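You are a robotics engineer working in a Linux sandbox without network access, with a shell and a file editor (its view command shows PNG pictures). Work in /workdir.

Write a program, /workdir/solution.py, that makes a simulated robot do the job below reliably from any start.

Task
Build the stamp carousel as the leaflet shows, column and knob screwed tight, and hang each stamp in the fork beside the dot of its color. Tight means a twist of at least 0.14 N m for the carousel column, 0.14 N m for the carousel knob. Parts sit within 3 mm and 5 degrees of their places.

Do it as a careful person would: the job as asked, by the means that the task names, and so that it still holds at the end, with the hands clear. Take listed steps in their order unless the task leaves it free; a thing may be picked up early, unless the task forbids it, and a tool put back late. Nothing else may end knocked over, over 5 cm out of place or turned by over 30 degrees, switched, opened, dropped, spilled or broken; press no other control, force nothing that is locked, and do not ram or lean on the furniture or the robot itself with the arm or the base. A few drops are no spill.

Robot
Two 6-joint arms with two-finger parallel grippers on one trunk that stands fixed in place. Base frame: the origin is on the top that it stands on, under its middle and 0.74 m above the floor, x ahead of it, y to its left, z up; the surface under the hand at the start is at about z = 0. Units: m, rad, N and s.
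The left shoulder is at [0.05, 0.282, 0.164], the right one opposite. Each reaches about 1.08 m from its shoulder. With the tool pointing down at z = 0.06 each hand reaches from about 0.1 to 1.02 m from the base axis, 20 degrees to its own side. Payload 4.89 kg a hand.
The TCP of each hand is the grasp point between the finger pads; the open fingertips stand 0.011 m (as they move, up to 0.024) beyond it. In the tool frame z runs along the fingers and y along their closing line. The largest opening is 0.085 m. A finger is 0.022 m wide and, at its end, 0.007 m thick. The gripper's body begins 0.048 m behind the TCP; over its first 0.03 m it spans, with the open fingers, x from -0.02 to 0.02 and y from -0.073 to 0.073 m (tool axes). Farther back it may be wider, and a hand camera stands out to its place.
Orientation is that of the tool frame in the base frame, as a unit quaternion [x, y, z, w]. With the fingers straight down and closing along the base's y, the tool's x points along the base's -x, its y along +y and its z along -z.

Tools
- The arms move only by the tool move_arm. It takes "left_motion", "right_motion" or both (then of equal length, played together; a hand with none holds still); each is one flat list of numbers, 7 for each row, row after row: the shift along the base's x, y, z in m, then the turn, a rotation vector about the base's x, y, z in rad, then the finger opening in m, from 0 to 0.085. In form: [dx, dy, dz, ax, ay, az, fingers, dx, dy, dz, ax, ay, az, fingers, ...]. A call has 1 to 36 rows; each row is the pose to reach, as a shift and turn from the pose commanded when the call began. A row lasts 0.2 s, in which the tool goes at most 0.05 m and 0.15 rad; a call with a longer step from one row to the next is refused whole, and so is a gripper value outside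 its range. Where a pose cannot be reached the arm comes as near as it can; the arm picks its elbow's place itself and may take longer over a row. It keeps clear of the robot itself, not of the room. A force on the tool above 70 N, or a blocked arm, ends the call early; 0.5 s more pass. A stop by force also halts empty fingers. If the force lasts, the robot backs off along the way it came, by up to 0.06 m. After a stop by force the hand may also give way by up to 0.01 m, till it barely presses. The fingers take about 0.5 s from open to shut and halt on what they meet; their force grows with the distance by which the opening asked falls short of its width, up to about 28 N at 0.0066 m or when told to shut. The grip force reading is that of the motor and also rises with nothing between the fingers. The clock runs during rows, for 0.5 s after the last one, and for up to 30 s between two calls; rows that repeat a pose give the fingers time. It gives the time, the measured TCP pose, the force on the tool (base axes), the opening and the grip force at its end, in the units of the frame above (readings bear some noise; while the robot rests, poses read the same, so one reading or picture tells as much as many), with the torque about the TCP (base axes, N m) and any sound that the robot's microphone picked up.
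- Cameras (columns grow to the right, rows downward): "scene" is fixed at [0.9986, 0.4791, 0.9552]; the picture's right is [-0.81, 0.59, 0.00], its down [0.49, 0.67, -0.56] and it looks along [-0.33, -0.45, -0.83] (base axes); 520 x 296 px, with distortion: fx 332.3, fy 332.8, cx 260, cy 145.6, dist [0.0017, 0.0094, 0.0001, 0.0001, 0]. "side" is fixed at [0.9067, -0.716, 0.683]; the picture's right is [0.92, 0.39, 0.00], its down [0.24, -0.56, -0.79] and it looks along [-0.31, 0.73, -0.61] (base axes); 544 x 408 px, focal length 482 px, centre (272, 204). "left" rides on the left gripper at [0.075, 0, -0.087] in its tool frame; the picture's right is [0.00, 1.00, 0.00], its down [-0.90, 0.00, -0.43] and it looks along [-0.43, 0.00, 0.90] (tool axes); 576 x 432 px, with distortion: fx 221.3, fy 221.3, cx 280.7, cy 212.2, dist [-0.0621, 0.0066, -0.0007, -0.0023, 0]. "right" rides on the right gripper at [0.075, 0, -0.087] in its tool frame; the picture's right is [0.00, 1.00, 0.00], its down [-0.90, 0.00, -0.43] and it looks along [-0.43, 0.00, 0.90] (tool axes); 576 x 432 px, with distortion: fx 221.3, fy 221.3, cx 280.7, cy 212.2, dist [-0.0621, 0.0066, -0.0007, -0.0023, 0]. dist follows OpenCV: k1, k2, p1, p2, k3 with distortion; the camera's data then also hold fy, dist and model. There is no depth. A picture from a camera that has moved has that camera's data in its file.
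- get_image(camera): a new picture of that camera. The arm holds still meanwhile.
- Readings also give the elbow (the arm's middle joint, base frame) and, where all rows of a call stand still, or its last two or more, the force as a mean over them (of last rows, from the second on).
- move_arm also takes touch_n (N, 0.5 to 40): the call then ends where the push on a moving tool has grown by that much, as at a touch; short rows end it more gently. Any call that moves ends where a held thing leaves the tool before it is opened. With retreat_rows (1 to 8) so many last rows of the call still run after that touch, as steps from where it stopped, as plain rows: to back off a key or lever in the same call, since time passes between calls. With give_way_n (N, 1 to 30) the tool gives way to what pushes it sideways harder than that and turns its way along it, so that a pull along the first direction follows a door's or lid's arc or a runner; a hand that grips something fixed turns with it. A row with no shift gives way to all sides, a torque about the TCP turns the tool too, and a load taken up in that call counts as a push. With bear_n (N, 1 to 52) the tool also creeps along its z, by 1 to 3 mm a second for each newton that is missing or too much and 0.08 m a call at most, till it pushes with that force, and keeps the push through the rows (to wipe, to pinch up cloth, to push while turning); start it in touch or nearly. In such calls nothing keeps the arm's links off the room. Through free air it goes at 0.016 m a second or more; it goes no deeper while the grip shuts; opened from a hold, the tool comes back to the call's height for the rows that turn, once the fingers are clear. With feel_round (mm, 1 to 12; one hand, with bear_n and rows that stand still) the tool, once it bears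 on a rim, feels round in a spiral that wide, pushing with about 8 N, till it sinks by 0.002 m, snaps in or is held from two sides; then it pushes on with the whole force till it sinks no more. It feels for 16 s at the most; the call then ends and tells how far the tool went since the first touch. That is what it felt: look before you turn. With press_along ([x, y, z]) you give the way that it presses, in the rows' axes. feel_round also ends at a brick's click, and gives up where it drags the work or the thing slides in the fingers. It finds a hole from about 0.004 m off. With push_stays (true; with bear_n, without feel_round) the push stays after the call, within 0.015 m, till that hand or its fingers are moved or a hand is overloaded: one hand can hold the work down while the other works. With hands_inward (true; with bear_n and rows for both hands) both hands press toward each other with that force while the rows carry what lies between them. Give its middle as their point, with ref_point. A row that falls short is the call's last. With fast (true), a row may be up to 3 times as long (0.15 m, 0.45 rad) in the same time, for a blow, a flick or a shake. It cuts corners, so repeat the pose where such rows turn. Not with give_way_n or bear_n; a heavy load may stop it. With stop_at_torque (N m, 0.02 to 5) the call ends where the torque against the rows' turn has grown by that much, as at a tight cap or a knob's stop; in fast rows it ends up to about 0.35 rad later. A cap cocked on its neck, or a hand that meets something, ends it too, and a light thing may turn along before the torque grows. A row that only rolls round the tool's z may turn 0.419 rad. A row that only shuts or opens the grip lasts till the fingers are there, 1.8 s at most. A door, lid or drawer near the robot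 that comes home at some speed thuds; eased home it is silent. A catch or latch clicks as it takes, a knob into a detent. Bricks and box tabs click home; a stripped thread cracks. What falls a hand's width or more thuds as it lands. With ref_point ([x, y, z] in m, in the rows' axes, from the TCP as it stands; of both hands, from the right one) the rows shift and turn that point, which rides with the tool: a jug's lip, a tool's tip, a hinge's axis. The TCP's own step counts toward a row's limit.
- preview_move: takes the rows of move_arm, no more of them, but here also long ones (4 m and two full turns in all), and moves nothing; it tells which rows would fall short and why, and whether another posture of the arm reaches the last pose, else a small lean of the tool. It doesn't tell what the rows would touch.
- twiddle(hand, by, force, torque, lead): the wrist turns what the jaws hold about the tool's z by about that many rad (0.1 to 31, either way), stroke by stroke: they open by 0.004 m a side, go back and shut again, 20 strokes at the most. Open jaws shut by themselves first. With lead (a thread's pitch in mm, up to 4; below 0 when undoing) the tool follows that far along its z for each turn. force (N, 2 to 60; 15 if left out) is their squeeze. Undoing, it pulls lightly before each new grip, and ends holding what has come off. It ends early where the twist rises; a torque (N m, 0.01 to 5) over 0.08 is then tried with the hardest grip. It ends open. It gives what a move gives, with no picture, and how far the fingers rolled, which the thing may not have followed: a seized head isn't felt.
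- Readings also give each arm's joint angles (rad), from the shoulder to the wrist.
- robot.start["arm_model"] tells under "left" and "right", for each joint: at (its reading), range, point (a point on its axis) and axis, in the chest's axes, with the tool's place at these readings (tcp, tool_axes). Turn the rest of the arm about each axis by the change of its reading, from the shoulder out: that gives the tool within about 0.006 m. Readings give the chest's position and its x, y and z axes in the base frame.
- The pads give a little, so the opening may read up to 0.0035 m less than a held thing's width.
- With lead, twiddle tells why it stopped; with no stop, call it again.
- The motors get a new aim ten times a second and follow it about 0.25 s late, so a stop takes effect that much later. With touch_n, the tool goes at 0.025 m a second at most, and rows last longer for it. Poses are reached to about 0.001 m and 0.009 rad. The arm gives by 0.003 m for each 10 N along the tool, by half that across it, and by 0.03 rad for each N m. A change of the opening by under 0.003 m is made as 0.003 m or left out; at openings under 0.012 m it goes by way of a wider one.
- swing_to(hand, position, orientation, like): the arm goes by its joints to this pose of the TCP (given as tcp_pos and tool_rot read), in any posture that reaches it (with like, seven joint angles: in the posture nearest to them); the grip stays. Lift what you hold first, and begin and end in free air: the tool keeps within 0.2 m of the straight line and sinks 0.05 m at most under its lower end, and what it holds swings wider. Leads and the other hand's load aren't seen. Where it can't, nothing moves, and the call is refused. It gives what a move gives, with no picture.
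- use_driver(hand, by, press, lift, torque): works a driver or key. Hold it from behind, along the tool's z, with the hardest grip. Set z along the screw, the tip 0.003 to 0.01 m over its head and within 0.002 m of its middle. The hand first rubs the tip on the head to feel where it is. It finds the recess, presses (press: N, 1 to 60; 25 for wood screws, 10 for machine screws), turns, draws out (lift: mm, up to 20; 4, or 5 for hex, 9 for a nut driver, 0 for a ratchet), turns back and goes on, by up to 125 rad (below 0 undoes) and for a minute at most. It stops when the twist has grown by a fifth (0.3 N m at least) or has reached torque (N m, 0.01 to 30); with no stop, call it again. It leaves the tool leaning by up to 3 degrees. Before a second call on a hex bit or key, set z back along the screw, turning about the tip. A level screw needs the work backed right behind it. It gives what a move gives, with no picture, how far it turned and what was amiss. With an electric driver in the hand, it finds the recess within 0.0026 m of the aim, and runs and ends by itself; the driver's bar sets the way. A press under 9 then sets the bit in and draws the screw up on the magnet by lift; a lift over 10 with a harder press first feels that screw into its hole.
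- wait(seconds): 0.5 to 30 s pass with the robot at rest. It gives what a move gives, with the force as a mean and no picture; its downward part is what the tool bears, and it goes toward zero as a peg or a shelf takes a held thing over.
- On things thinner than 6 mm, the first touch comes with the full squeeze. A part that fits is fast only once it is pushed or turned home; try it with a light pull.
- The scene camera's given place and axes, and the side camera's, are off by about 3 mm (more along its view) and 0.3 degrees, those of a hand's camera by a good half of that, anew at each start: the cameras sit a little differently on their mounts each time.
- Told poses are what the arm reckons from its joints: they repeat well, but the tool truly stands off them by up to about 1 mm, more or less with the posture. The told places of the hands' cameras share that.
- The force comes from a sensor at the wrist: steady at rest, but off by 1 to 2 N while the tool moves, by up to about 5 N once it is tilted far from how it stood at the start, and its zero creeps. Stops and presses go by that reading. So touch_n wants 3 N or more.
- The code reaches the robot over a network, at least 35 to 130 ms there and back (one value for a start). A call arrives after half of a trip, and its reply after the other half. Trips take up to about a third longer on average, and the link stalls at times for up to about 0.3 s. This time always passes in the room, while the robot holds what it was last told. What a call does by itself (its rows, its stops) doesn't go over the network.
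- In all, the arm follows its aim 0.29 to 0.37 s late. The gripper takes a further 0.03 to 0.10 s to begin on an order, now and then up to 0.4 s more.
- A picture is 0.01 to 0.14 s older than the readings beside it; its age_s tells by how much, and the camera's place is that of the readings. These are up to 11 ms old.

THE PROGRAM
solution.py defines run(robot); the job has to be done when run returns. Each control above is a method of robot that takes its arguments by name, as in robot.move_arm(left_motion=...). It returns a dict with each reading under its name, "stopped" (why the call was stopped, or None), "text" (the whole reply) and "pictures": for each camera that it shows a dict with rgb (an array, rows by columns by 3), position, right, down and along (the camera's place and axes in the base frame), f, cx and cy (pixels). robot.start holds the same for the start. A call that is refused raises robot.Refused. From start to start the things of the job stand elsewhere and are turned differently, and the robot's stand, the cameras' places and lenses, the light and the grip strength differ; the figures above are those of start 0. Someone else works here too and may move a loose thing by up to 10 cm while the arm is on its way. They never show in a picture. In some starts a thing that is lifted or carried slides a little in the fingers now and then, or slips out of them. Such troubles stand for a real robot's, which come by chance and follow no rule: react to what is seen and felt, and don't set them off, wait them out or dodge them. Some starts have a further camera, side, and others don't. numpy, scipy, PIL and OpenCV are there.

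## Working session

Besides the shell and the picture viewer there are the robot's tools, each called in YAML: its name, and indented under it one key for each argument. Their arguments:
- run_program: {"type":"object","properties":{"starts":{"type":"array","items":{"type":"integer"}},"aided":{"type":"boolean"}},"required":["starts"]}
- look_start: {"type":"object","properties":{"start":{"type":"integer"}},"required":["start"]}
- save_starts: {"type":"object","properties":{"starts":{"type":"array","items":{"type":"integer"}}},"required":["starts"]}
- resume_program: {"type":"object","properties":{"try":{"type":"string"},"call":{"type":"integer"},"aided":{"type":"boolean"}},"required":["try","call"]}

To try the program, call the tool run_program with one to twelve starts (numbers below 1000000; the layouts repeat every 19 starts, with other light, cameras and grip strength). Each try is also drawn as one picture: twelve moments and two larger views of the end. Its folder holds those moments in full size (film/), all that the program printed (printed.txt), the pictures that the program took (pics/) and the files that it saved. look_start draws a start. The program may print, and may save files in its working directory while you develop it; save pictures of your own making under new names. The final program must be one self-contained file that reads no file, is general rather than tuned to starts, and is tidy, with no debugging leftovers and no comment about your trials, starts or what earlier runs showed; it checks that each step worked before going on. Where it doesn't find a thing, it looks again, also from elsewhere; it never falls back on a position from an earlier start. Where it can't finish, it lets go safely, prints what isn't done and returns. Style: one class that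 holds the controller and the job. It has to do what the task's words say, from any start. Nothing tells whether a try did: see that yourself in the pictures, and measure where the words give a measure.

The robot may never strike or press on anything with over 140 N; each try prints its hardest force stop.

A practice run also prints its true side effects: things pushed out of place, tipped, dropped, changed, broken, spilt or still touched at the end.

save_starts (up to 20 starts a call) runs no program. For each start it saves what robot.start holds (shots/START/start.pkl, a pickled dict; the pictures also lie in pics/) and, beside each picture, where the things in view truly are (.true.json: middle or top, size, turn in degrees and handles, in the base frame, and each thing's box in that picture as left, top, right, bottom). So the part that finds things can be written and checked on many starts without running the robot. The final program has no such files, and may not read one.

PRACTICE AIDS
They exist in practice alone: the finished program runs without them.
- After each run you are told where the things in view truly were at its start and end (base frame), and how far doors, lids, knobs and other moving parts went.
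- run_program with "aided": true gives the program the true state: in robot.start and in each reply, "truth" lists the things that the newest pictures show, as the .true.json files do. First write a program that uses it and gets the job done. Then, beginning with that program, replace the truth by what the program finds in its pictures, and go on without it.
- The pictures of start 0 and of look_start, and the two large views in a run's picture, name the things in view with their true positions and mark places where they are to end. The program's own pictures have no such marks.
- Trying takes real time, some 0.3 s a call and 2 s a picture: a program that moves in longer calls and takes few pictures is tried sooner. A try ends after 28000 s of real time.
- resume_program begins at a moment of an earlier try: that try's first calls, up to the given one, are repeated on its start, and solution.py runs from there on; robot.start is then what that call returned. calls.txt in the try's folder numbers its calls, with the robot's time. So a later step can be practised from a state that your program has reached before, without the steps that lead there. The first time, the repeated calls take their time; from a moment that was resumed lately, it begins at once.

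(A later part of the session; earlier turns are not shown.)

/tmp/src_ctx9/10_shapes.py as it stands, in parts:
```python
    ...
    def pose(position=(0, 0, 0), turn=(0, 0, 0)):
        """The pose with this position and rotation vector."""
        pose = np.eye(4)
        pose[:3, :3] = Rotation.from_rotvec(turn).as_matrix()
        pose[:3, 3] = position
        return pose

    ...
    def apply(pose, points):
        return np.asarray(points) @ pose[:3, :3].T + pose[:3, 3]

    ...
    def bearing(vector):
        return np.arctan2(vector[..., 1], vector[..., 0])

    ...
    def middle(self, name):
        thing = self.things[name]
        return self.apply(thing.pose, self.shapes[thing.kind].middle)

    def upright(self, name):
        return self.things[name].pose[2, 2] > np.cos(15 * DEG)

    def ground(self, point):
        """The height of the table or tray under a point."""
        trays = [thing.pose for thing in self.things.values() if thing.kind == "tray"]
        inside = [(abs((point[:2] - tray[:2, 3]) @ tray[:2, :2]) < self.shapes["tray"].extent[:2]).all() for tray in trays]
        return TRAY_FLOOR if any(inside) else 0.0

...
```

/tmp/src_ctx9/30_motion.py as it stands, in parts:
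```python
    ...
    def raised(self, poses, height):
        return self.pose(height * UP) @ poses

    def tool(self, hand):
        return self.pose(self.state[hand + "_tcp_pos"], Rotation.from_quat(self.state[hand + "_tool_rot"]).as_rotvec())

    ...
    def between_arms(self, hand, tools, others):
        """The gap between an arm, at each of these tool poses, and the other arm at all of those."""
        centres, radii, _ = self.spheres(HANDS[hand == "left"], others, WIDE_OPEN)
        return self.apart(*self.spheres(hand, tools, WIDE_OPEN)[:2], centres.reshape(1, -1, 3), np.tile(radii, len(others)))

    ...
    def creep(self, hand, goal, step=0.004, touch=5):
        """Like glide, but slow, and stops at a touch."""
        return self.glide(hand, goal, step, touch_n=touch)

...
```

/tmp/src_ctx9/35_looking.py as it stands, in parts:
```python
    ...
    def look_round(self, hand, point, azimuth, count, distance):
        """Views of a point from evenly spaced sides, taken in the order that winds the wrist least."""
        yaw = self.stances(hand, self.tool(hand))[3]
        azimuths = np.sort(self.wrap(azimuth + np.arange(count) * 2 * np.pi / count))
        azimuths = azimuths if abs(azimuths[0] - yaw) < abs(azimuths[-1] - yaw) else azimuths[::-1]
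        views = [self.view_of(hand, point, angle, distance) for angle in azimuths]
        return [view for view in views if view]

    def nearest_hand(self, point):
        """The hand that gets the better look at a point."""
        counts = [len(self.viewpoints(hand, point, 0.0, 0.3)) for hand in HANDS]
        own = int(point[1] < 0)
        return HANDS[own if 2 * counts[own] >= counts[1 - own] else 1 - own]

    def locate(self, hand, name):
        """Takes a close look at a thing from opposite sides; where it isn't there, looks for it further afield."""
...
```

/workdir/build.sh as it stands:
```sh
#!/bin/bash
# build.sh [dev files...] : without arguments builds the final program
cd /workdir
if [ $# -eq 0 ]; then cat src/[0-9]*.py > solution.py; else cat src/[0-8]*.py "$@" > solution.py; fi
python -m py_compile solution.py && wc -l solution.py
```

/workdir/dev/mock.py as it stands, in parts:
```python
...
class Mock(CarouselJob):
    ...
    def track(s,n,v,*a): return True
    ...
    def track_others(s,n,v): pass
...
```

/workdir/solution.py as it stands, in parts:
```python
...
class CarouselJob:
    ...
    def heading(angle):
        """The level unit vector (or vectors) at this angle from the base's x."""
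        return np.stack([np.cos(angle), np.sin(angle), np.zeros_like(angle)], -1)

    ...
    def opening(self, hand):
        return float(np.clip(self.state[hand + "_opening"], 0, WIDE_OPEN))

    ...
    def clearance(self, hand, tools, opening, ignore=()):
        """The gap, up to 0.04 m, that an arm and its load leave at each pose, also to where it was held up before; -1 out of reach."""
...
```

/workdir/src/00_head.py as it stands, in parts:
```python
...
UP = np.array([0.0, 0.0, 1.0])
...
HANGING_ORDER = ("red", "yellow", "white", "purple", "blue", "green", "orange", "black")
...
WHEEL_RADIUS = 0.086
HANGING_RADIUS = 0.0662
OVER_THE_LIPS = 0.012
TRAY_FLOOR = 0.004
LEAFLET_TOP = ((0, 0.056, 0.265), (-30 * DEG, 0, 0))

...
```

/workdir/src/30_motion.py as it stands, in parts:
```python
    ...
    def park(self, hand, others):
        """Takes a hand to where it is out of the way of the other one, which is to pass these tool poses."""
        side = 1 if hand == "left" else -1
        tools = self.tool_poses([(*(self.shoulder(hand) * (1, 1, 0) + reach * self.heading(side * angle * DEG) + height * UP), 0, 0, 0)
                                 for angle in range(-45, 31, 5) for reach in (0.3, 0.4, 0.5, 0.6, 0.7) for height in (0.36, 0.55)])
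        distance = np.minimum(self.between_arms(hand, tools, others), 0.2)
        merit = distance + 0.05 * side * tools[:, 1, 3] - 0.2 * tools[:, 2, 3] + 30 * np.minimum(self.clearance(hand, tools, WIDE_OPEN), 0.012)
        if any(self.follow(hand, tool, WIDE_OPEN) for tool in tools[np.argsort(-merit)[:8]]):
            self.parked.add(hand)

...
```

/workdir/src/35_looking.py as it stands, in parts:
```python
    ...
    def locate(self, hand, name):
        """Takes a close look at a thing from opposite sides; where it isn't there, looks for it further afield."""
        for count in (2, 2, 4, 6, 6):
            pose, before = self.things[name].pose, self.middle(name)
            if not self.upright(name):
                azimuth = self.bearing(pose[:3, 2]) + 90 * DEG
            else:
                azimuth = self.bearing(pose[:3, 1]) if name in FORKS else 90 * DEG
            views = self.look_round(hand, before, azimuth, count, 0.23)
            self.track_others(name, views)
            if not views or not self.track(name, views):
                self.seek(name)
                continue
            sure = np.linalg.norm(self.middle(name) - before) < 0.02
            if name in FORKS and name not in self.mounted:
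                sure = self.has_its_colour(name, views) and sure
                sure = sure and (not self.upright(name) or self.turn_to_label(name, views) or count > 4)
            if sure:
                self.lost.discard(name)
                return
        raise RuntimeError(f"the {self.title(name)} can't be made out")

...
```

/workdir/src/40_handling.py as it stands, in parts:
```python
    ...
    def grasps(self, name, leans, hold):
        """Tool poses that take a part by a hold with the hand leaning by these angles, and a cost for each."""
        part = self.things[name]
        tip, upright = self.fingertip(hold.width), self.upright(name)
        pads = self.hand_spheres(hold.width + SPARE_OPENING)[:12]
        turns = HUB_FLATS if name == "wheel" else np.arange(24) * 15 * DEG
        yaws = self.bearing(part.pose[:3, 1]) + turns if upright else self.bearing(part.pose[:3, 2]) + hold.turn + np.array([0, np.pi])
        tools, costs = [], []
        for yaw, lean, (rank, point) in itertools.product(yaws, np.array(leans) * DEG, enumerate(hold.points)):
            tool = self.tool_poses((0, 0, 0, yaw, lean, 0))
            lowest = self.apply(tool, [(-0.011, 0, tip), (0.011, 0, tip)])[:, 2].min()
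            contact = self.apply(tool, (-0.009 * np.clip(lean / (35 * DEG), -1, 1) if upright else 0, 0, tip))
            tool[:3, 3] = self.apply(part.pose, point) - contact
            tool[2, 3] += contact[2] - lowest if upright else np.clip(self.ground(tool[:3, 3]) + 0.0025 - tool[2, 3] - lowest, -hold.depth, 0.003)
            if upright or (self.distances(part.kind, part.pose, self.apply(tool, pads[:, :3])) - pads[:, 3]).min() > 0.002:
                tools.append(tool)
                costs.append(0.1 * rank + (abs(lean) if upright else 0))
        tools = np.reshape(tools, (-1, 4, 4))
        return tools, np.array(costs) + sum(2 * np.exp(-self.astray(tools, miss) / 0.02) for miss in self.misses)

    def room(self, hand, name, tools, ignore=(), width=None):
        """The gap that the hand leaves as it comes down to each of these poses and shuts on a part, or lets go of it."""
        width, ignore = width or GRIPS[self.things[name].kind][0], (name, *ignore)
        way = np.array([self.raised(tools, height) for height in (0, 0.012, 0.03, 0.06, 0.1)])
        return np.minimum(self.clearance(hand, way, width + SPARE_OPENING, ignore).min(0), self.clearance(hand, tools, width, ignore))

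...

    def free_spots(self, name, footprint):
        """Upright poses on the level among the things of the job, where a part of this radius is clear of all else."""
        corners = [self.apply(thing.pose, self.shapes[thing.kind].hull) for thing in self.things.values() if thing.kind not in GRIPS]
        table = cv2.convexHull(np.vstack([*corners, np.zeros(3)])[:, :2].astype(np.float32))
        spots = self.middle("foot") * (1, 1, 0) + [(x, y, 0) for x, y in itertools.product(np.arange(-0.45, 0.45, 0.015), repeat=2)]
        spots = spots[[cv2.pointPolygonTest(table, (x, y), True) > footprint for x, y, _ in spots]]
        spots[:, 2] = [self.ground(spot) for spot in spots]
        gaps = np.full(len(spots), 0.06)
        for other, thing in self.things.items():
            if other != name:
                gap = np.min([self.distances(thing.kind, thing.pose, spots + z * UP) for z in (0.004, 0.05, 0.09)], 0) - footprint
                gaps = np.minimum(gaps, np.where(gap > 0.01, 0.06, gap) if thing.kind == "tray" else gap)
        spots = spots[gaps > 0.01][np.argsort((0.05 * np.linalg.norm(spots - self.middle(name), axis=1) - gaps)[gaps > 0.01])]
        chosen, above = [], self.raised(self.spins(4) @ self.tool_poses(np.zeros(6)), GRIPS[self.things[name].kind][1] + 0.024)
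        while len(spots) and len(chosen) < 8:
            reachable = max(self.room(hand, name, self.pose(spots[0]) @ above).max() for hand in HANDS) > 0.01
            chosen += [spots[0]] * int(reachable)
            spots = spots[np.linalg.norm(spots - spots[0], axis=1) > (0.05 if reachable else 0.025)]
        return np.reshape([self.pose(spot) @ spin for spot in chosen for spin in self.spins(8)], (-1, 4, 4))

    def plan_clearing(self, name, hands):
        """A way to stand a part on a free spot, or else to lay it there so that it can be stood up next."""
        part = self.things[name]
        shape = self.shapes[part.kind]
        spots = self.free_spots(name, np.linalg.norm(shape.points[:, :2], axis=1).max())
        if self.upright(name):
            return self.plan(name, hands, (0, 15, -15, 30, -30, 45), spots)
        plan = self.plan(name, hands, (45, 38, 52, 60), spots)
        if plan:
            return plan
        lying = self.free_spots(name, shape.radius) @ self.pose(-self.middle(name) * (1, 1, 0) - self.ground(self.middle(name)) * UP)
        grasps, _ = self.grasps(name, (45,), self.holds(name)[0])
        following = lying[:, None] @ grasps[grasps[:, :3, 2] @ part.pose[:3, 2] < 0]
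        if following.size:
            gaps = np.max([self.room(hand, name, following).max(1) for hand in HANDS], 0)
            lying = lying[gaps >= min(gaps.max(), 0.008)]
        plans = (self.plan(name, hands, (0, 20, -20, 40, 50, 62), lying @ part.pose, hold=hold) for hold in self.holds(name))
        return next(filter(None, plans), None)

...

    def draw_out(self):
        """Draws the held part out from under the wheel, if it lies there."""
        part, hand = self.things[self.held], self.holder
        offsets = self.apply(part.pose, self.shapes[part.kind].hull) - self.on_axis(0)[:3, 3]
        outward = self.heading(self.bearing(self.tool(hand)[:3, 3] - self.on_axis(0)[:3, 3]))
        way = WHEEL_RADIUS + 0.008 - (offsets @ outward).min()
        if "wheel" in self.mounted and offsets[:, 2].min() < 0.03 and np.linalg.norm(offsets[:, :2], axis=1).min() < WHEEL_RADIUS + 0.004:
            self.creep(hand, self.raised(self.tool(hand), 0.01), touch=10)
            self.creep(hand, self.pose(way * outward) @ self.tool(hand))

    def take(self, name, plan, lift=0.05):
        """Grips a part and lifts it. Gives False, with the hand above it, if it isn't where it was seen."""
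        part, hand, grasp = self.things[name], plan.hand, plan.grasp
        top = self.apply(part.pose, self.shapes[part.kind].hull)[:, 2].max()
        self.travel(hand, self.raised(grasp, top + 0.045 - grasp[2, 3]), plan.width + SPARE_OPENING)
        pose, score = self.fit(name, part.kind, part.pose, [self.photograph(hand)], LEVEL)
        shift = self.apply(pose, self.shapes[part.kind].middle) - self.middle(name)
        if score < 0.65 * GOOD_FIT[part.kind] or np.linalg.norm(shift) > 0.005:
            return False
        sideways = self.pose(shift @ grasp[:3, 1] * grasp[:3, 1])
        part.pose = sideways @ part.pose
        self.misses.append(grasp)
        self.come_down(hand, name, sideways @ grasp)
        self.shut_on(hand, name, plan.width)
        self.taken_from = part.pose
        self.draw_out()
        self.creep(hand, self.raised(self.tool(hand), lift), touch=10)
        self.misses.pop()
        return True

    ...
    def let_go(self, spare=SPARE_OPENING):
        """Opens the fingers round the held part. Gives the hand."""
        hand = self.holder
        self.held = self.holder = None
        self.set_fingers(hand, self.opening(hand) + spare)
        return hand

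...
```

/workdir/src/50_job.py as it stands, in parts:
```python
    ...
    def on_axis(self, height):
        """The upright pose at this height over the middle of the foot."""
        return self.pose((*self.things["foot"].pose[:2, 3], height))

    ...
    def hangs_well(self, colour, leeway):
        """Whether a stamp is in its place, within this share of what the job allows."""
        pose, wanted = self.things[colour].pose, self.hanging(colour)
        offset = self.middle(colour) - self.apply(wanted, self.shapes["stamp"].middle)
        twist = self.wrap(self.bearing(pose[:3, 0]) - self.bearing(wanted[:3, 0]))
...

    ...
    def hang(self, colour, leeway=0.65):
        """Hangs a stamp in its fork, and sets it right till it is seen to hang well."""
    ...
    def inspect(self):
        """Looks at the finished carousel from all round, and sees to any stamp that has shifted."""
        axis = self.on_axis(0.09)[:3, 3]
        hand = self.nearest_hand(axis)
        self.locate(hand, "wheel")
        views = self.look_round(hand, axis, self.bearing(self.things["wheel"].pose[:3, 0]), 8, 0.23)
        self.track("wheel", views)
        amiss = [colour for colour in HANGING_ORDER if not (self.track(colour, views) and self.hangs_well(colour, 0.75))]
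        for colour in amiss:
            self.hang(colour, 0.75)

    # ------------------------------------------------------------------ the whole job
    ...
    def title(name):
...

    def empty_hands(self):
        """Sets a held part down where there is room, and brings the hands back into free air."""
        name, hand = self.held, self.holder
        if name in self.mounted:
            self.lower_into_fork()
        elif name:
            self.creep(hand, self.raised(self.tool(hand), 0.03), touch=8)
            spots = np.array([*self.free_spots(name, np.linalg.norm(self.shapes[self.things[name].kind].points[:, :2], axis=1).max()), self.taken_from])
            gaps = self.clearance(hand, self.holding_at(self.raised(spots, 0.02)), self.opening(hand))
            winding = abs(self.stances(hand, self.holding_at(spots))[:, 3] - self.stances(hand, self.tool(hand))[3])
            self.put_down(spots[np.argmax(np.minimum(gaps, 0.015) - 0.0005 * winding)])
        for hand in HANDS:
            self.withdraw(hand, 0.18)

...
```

```bash
cd /workdir; rm -rf /tmp/src_ctx10; cp -r src /tmp/src_ctx10; python - <<'E'
import re
def sub(f,a,b):
    s=open(f).read(); assert s.count(a)==1,(f,a,s.count(a)); open(f,'w').write(s.replace(a,b))
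f='src/30_motion.py'
sub(f,"for height in (0.36, 0.55)])","for height in (0.36, 0.55, 0.65)])")
sub(f,"""        distance = np.minimum(self.between_arms(hand, tools, others), 0.2)
        merit = distance + 0.05""","""        distance = np.minimum(self.between_arms(hand, tools, others), 0.2)
        merit = distance + 3 * np.minimum(distance, 0.04) + 0.05""")
f='src/40_handling.py'
sub(f,'''    def free_spots(self, name, footprint):
        """Upright poses on the level among the things of the job, where a part of this radius is clear of all else."""
''','''    def free_spots(self, name, standing):
        """Poses for a part, standing or else tilted as it is, on the level among the things of the job and clear of them."""
        part = self.things[name]
        hull = self.shapes[part.kind].hull
        rest = np.eye(4) if standing else self.pose(-np.r_[self.middle(name)[:2], self.apply(part.pose, hull)[:, 2].min()]) @ part.pose
        footprint = np.linalg.norm(self.apply(rest, hull)[:, :2], axis=1).max()
''')
sub(f,"GRIPS[self.things[name].kind][1] + 0.024)","GRIPS[part.kind][1] + 0.024)")
sub(f,"[self.pose(spot) @ spin for spot in chosen","[self.pose(spot) @ spin @ rest for spot in chosen")
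sub(f,'''        part = self.things[name]
        shape = self.shapes[part.kind]
        spots = self.free_spots(name, np.linalg.norm(shape.points[:, :2], axis=1).max())
''','''        part, spots = self.things[name], self.free_spots(name, True)
''')
sub(f,'''        lying = self.free_spots(name, shape.radius) @ self.pose(-self.middle(name) * (1, 1, 0) - self.ground(self.middle(name)) * UP)
''','''        lying = self.free_spots(name, False)
''')
sub(f,"following = lying[:, None] @ grasps[grasps","following = lying[:, None] @ np.linalg.inv(part.pose) @ grasps[grasps")
sub(f,"lying @ part.pose, hold=hold)","lying, hold=hold)")
sub(f,'''        part, hand = self.things[self.held], self.holder
        offsets =''','''        name, hand = self.held, self.holder
        part = self.things[name]
        offsets =''')
sub(f,'''            self.creep(hand, self.raised(self.tool(hand), 0.01), touch=10)
            self.creep(hand, self.pose(way * outward) @ self.tool(hand))
''','''            self.creep(hand, self.raised(self.tool(hand), np.clip(UNDER_THE_STAMPS - offsets[:, 2].max(), 0.002, 0.01)), touch=10)
            if not self.creep(hand, self.pose(way * outward) @ self.tool(hand)):
                self.let_go()
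                raise RuntimeError(f"the {self.title(name)} catches under the wheel")
''')
sub('src/00_head.py',"OVER_THE_LIPS = 0.012\n","OVER_THE_LIPS = 0.012\nUNDER_THE_STAMPS = 0.048\n")
f='src/50_job.py'
sub(f,'''            spots = np.array([*self.free_spots(name, np.linalg.norm(self.shapes[self.things[name].kind].points[:, :2], axis=1).max()), self.taken_from])
''','''            spots = np.array([*self.free_spots(name, True), *self.free_spots(name, self.upright(name)), self.taken_from])
''')
sub(f,'''        axis = self.on_axis(0.09)[:3, 3]
        hand = self.nearest_hand(axis)
        self.locate(hand, "wheel")
        views = self.look_round(hand, axis, self.bearing(self.things["wheel"].pose[:3, 0]), 8, 0.23)
        self.track("wheel", views)
        amiss = [colour for colour in HANGING_ORDER if not (self.track(colour, views) and self.hangs_well(colour, 0.75))]
        for colour in amiss:
            self.hang(colour, 0.75)
''','''        for leeway in (0.75, 0.9, 1):
            hand = self.nearest_hand(self.middle("wheel"))
            self.locate(hand, "wheel")
            views = self.look_round(hand, self.middle("wheel"), self.bearing(self.things["wheel"].pose[:3, 0]), 8, 0.23)
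            self.track("wheel", views)
            amiss = [colour for colour in HANGING_ORDER if not (self.track(colour, views) and self.hangs_well(colour, leeway))]
            if not amiss:
                return
            for colour in amiss:
                self.hang(colour, 0.75)
''')
sub('src/35_looking.py',"            views = self.look_round(hand, before, azimuth, count, 0.23)\n            self.track_others(name, views)","            views = self.look_round(hand, before, azimuth, max(count, 6 * (name in self.lost)), 0.23)\n            self.track_others(name, views)")
E
grep -n "free_spots" src/*.py dev/cover.py dev/chaos.py dev/mock.py; sed -n 1,60p src/10_shapes.py | head -0; grep -n "hull" src/10_shapes.py; cat dev/mockall.sh; cat dev/cover.py
```

```text
src/40_handling.py:62:    def free_spots(self, name, standing):
src/40_handling.py:88:        part, spots = self.things[name], self.free_spots(name, True)
src/40_handling.py:94:        lying = self.free_spots(name, False)
src/50_job.py:211:            spots = np.array([*self.free_spots(name, True), *self.free_spots(name, self.upright(name)), self.taken_from])
137:            hull=points[np.unique(np.round(points / 0.009), axis=0, return_index=True)[1]])
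#!/bin/bash
cd /workdir/dev
timeout 560 python mock.py ${1:-0 1 2 3 4 5 6 7 8 9} > /tmp/a.txt 2>&1 & timeout 560 python mock.py ${2:-14 10 11 12 13 15 16 17 18} > /tmp/b.txt 2>&1; wait
cat /tmp/a.txt /tmp/b.txt | grep -v "^The carousel is built" | sed 's/ P[lr]//g; s/ 7 7 4 4//' | uniq | cut -c1-260 | head -50
from mock import *
K=pickle.load(open('known_all.pkl','rb'))
def drop_pose(j,kind,rng,xy):
    """lying pose, resting on whatever is below"""
    az=rng.uniform(0,2*np.pi); rest=j.rests('orange' if kind=='stamp' else kind,kind)
    base={'stamp':[j.pose((0,.034,.0115),(89*DEG,0,0))]*4+[j.pose((-.034,0,.022),(0,102*DEG,0))],'column':[j.pose((-.048,0,.0145),(0,95*DEG,0))],'knob':[j.pose((-.01,0,.015),(0,90*DEG,0))]}[kind]
    b=base[rng.integers(len(base))]; pts=j.shapes[kind].hull; best=None
    for pitch in np.arange(-24,25,3)*DEG if kind!="knob" else [0]:
        R=j.pose(turn=az*UP)@b; d=np.cross(R[:3,2],UP); P=j.pose((*xy,0))@j.pose(turn=d/np.linalg.norm(d)*pitch)@R; w=j.apply(P,pts)
        r=np.linalg.norm((w-j.on_axis(0)[:3,3])[:,:2],axis=1)
        g=np.where(r<.0657,np.interp(r,[.016,.048,.0657],[.02,.014,.0085]),[j.ground(p) for p in w]); g=np.where(r<.015,.07,g)
        for n in TRAYS:
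            l=abs((w[:,:2]-j.things[n].pose[:2,3])@j.things[n].pose[:2,:2])-j.shapes['tray'].extent[:2]; g=np.where(abs(l.max(1)+.002)<.004,.009,g)
        P[2,3]+=(g-w[:,2]).max(); z=j.apply(P,j.shapes[kind].middle)[2]
        if best is None or z<best[0]: best=(z,P)
    return best
kind=sys.argv[1]; rng=np.random.default_rng(int(sys.argv[2])); N=int(sys.argv[3]); ok=0
for i in range(N):
    L=int(rng.integers(19)); b=Bot(pickle.load(open(f'/workdir/shots/{L}/start.pkl','rb'))); j=Mock(b); b.j=j; j.log=[]; j.things={n:SimpleNamespace(kind=t.kind,pose=t.pose.copy()) for n,t in K[L].items()}
    j.tints={1:1}; j.leaflet_home=j.things['leaflet'].pose
    for p in j.leaflet_places()[:1]:
        if j.with_leaflet_at(p,j.access)>j.access()+.012: j.things['leaflet'].pose=p
    for h in HANDS: j.glide(h,j.raised(j.tool(h),.378-j.tool(h)[2,3]))
    k=int(rng.integers(8)); name=HANGING_ORDER[k] if kind=='stamp' else kind
    for n in SEATS:
        if n==name: break
        j.things[n].pose=j.on_axis(SEATS[n][2])@j.pose(turn=rng.uniform(0,6.3)*UP); j.mounted.append(n)
    if kind=='stamp':
        for c in HANGING_ORDER[:k]: j.things[c].pose=j.hanging(c); j.mounted.append(c)
    while True:
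        r=rng.uniform(*dict(stamp=(.07,.14),column=(.03,.12),knob=(.08,.14))[kind]); xy=(j.on_axis(0)[:3,3]+r*j.heading(rng.uniform(0,6.3)))[:2]
        z,P=drop_pose(j,kind,rng,xy)
        if z<.035 and not j.overlaps(name,kind,P) and j.distances('leaflet',j.things['leaflet'].pose,j.apply(P,j.shapes[kind].hull)).min()>0: break
    j.things[name].pose=P; rel=j.wrap(j.bearing(P[:3,2])-j.bearing(j.middle(name)-j.on_axis(0)[:3,3]))/DEG; t0=time.time()
    head=f'L{L} {name} r={r*1000:.0f} dir={rel:.0f} az={j.bearing(j.middle(name)-j.on_axis(0)[:3,3])/DEG:.0f} z={z*1000:.0f} {"short" if abs(P[2,0])>.7 and kind=="stamp" else ""}'
    if os.environ.get('I') and str(i) not in os.environ['I'].split(): continue
    def why(n):
        out=[]
        for hold in j.holds(n)[:4]:
            G,_=j.grasps(n,(0,20,-20,40,50,62),hold)
            if not len(G): continue
            gaps=np.array([j.room(h,n,G,(),hold.width) for h in HANDS]); a,c=np.unravel_index(gaps.argmax(),gaps.shape)
            lim=[o for o in j.things if o!=n and j.room(HANDS[a],n,G[c][None],set(j.things)-{o},hold.width)[0]<.001]
            out.append(f"w{hold.width*1000:.0f}:{gaps.max()*1000:.0f}@{j.stances(HANDS[a],G[c])[4]/DEG:.0f}{lim}")
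        raise RuntimeError(' '.join(out))
    if not os.environ.get('R'): j.make_room=why
    try:
        j.fetch(name,(lambda:j.hanging(name)[None]) if kind=='stamp' else (lambda:j.on_axis(SEATS[name][1])@j.spins(8)),('wheel',) if kind=='stamp' else ('foot',*j.mounted)); res='ok'; ok+=1
    except RuntimeError as e: res='FAIL '+str(e)
    if res!='ok' or os.environ.get('A'): print(i,head,res,' '.join(x for x in j.log if x[0]!='P'),f'{time.time()-t0:.0f}s',flush=True)
print(ok,'of',N)
```

```bash
cd /workdir; python - <<'E'
def sub(f,a,b):
    s=open(f).read(); assert s.count(a)==1,(f,a,s.count(a)); open(f,'w').write(s.replace(a,b))
f='src/40_handling.py'
sub(f,'''        hull = self.shapes[part.kind].hull
        rest = np.eye(4) if standing else self.pose(-np.r_[self.middle(name)[:2], self.apply(part.pose, hull)[:, 2].min()]) @ part.pose
        footprint = np.linalg.norm(self.apply(rest, hull)[:, :2], axis=1).max()
''','''        points = self.shapes[part.kind].points
        rest = np.eye(4) if standing else self.pose(-np.r_[self.middle(name)[:2], self.apply(part.pose, points)[:, 2].min()]) @ part.pose
        footprint = np.linalg.norm(self.apply(rest, points)[:, :2], axis=1).max()
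''')
f='src/50_job.py'
sub(f,"*self.free_spots(name, self.upright(name)), self.taken_from]","*self.free_spots(name, False), self.taken_from]")
sub(f,"np.minimum(gaps, 0.015) - 0.0005 * winding)])","np.minimum(gaps, 0.015) + 0.005 * spots[:, 2, 2] - 0.0005 * winding)])")
E
dev/mockall.sh
```

```text
0 SHIFT(0,-10) col:l45 col:l whe:r kno:l red:l yel:l whi:l pur:l blu:r gre:r ora:l bla:l | worst (0.005, 'left', 'hang', 'yellow') t=1264 cpu=38
1 col:l38 col:l whe:r kno:l red:l yel:l whi:l pur:l blu:r gre:r ora:l bla:l | worst (0.005, 'right', 'hang', 'blue') t=1224 cpu=36
2 SHIFT(25,0) col:l whe:r kno:l red:l yel:l whi:l pur:l blu:r gre:r ora:l bla:l | worst (0.005, 'left', 'hang', 'red') t=1226 cpu=55
3 SHIFT(0,-10) col:l col:r45 col:r whe:r kno:l red:l yel:l whi:l pur:l blu:r gre:r ora:l bla:l | worst (0.005, 'left', 'hang', 'yellow') t=1316 cpu=41
4 col:l whe:r kno:l red:l yel:l whi:l pur:l blu:r gre:r ora:l bla:l | worst (0.005, 'left', 'hang', 'yellow') t=1154 cpu=40
5 col:l45 col:l whe:r kno:l red:l yel:l whi:l pur:l blu:r gre:r ora:l bla:l | worst (0.005, 'left', 'travel', 'column') t=1199 cpu=36
6 SHIFT(0,-10) col:l col:r45 col:r whe:r kno:l45 kno:l red:l yel:l whi:l pur:l blu:r gre:r ora:l bla:l | worst (0.005, 'left', 'hang', 'yellow') t=1382 cpu=40
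7 SHIFT(0,-20) col:l40 col:l45 col:l whe:r kno:l[1] red:l yel:l whi:l pur:l blu:r gre:r ora:l bla:l | worst (0.004, 'left', '<genexpr>', '') t=1328 cpu=37
8 col:l whe:r kno:l red:l yel:l whi:l pur:l blu:r gre:r ora:l bla:l | worst (0.005, 'left', 'hang', 'yellow') t=1152 cpu=32
9 SHIFT(25,0) col:r38[2] col:l whe:r kno:l red:l yel:l whi:l pur:l blu:r gre:r ora:l bla:l | worst (0.005, 'left', 'hang', 'yellow') t=1324 cpu=32
14 SHIFT(25,-20) col:l col:r45 col:r whe:r kno:l red:l yel:l whi:l pur:l blu:r gre:r ora:l bla:l | worst (0.005, 'left', 'hang', 'yellow') t=1323 cpu=36
10 SHIFT(25,0) col:l-20 col:l45 col:l whe:r kno:l red:l yel:l whi:l pur:l blu:r gre:r ora:l bla:l | worst (0.005, 'left', 'hang', 'yellow') t=1353 cpu=57
11 col:l52 col:l whe:r kno:l red:l yel:l whi:l pur:l blu:r gre:r ora:l bla:l | worst (0.005, 'left', 'hang', 'yellow') t=1218 cpu=32
12 SHIFT(0,-10) col:r38[2] col:l whe:r kno:l red:l yel:l whi:l pur:l blu:r gre:r ora:l bla:l | worst (0.002, 'right', 'travel', 'column') t=1307 cpu=103
13 col:l45 col:r whe:l kno:l30 kno:r red:l yel:l15 yel:l whi:l pur:l-30 pur:l blu:l gre:l ora:l bla:l | worst (0.005, 'left', 'hang', 'yellow') t=1370 cpu=45
15 SHIFT(0,-20) col:l col:l45 col:l whe:r kno:l red:l yel:l whi:l pur:l blu:r gre:r ora:l bla:l | worst (0.005, 'left', 'hang', 'yellow') t=1318 cpu=39
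16 SHIFT(0,-20) col:l20 col:l45 col:l whe:r kno:l red:l yel:l whi:l pur:l blu:r gre:r ora:l bla:l | worst (0.005, 'left', 'hang', 'yellow') t=1296 cpu=35
17 col:l20 col:l45 col:l whe:r kno:l red:l yel:l whi:l pur:l blu:r gre:r ora:l bla:l | worst (0.005, 'left', 'hang', 'yellow') t=1268 cpu=33
18 col:l col:r52 col:r whe:r kno:l red:l yel:l whi:l pur:l blu:r gre:r ora:l bla:l | worst (0.005, 'left', 'hang', 'red') t=1290 cpu=39
```

```bash
cd /workdir/dev; (timeout 560 python cover.py stamp 1 30 > /tmp/c1.txt 2>&1 &  timeout 560 sh -c 'python cover.py column 2 15; python cover.py knob 3 8' > /tmp/c2.txt 2>&1; wait); cut -c1-220 /tmp/c1.txt /tmp/c2.txt; cd ..; ./build.sh
```

```text
25 L4 yellow r=95 dir=93 az=-84 z=20 short FAIL the yellow stamp catches under the wheel yel:r40 3s
29 of 30
15 of 15
0 L15 knob r=115 dir=122 az=34 z=15  FAIL the right hand doesn't get through kno:r50 4s
1 L11 knob r=87 dir=45 az=141 z=15  FAIL w30:-15@20['wheel'] w30:-14@-20['wheel'] w30:-20@0['foot', 'wheel'] w30:-15@0['wheel']  3s
6 L4 knob r=93 dir=-63 az=-60 z=15  FAIL w30:-5@62['leaflet', 'first tray', 'second tray', 'foot', 'wheel', 'yellow', 'green', 'white', 'orange', 'purple', 'black', 'red', 'blue', 'column'] w30:-5@62['leaflet', 'first tr
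5 of 8
1640 solution.py
```

```bash
cd /workdir; python - <<'E'
def sub(f,a,b):
    s=open(f).read(); assert s.count(a)==1,(f,a,s.count(a)); open(f,'w').write(s.replace(a,b))
f='src/40_handling.py'
s=open(f).read(); a=s.index("    def draw_out(self):"); b=s.index("    def take(self, name, plan")
s=s[:a]+'''    def draw_out(self):
        """Draws the held part out from under the wheel, if it lies there, at the height that leaves it most room."""
        name, hand = self.held, self.holder
        part, tool, axis = self.things[name], self.tool(hand), self.on_axis(0)[:3, 3]
        offsets = self.apply(part.pose, self.shapes[part.kind].hull) - axis
        if "wheel" not in self.mounted or offsets[:, 2].min() > 0.03 or np.linalg.norm(offsets[:, :2], axis=1).min() > WHEEL_RADIUS + 0.004:
            return
        outward = self.heading(self.bearing(tool[:3, 3] - axis))
        shifts = np.outer(np.linspace(0, WHEEL_RADIUS + 0.008 - (offsets @ outward).min(), 6), outward)
        ways = np.array([[self.pose(shift + lift * UP) @ tool for shift in shifts] for lift in (0.014, 0.01, 0.007, 0.004, 0.002)])
        way = ways[self.clearance(hand, ways, self.opening(hand)).min(1).argmax()]
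        self.creep(hand, way[0], touch=10)
        if not self.creep(hand, way[-1]):
            self.let_go()
            raise RuntimeError(f"the {self.title(name)} catches under the wheel")

'''+s[b:]
open(f,'w').write(s)
sub('src/00_head.py',"UNDER_THE_STAMPS = 0.048\n","")
E
cd dev; (timeout 560 python cover.py stamp 1 30 > /tmp/c1.txt 2>&1 &  timeout 560 python cover.py stamp 5 30 > /tmp/c2.txt 2>&1; wait); cut -c1-220 /tmp/c1.txt /tmp/c2.txt; cd ..; ./build.sh; python -m pyflakes solution.py 2>&1 | head; awk 'length>150' solution.py | wc -l
```

```text
30 of 30
0 L12 orange r=74 dir=-77 az=134 z=18  FAIL w24:-19@62['leaflet', 'first tray', 'second tray', 'foot', 'wheel', 'yellow', 'green', 'white', 'purple', 'black', 'red', 'blue', 'knob', 'column'] w44:-18@62['foot', 'wheel', 
10 L3 black r=81 dir=46 az=-101 z=22 short FAIL w24:-2@50['yellow'] w24:-13@62['wheel', 'yellow', 'green'] w44:-16@62['wheel', 'yellow', 'green'] w18:-12@40['wheel', 'yellow', 'blue']  5s
15 L0 orange r=104 dir=-14 az=164 z=12  FAIL w24:-2@20['purple'] w44:-9@20['wheel', 'purple'] w18:-8@40['wheel']  4s
22 L13 blue r=87 dir=41 az=-159 z=21 short FAIL w24:-8@-20['wheel'] w24:-17@20['wheel', 'yellow'] w44:-15@20['wheel', 'white'] w18:-12@50['wheel', 'yellow']  4s
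26 of 30
1642 solution.py
python3.13: No module named pyflakes
3
```

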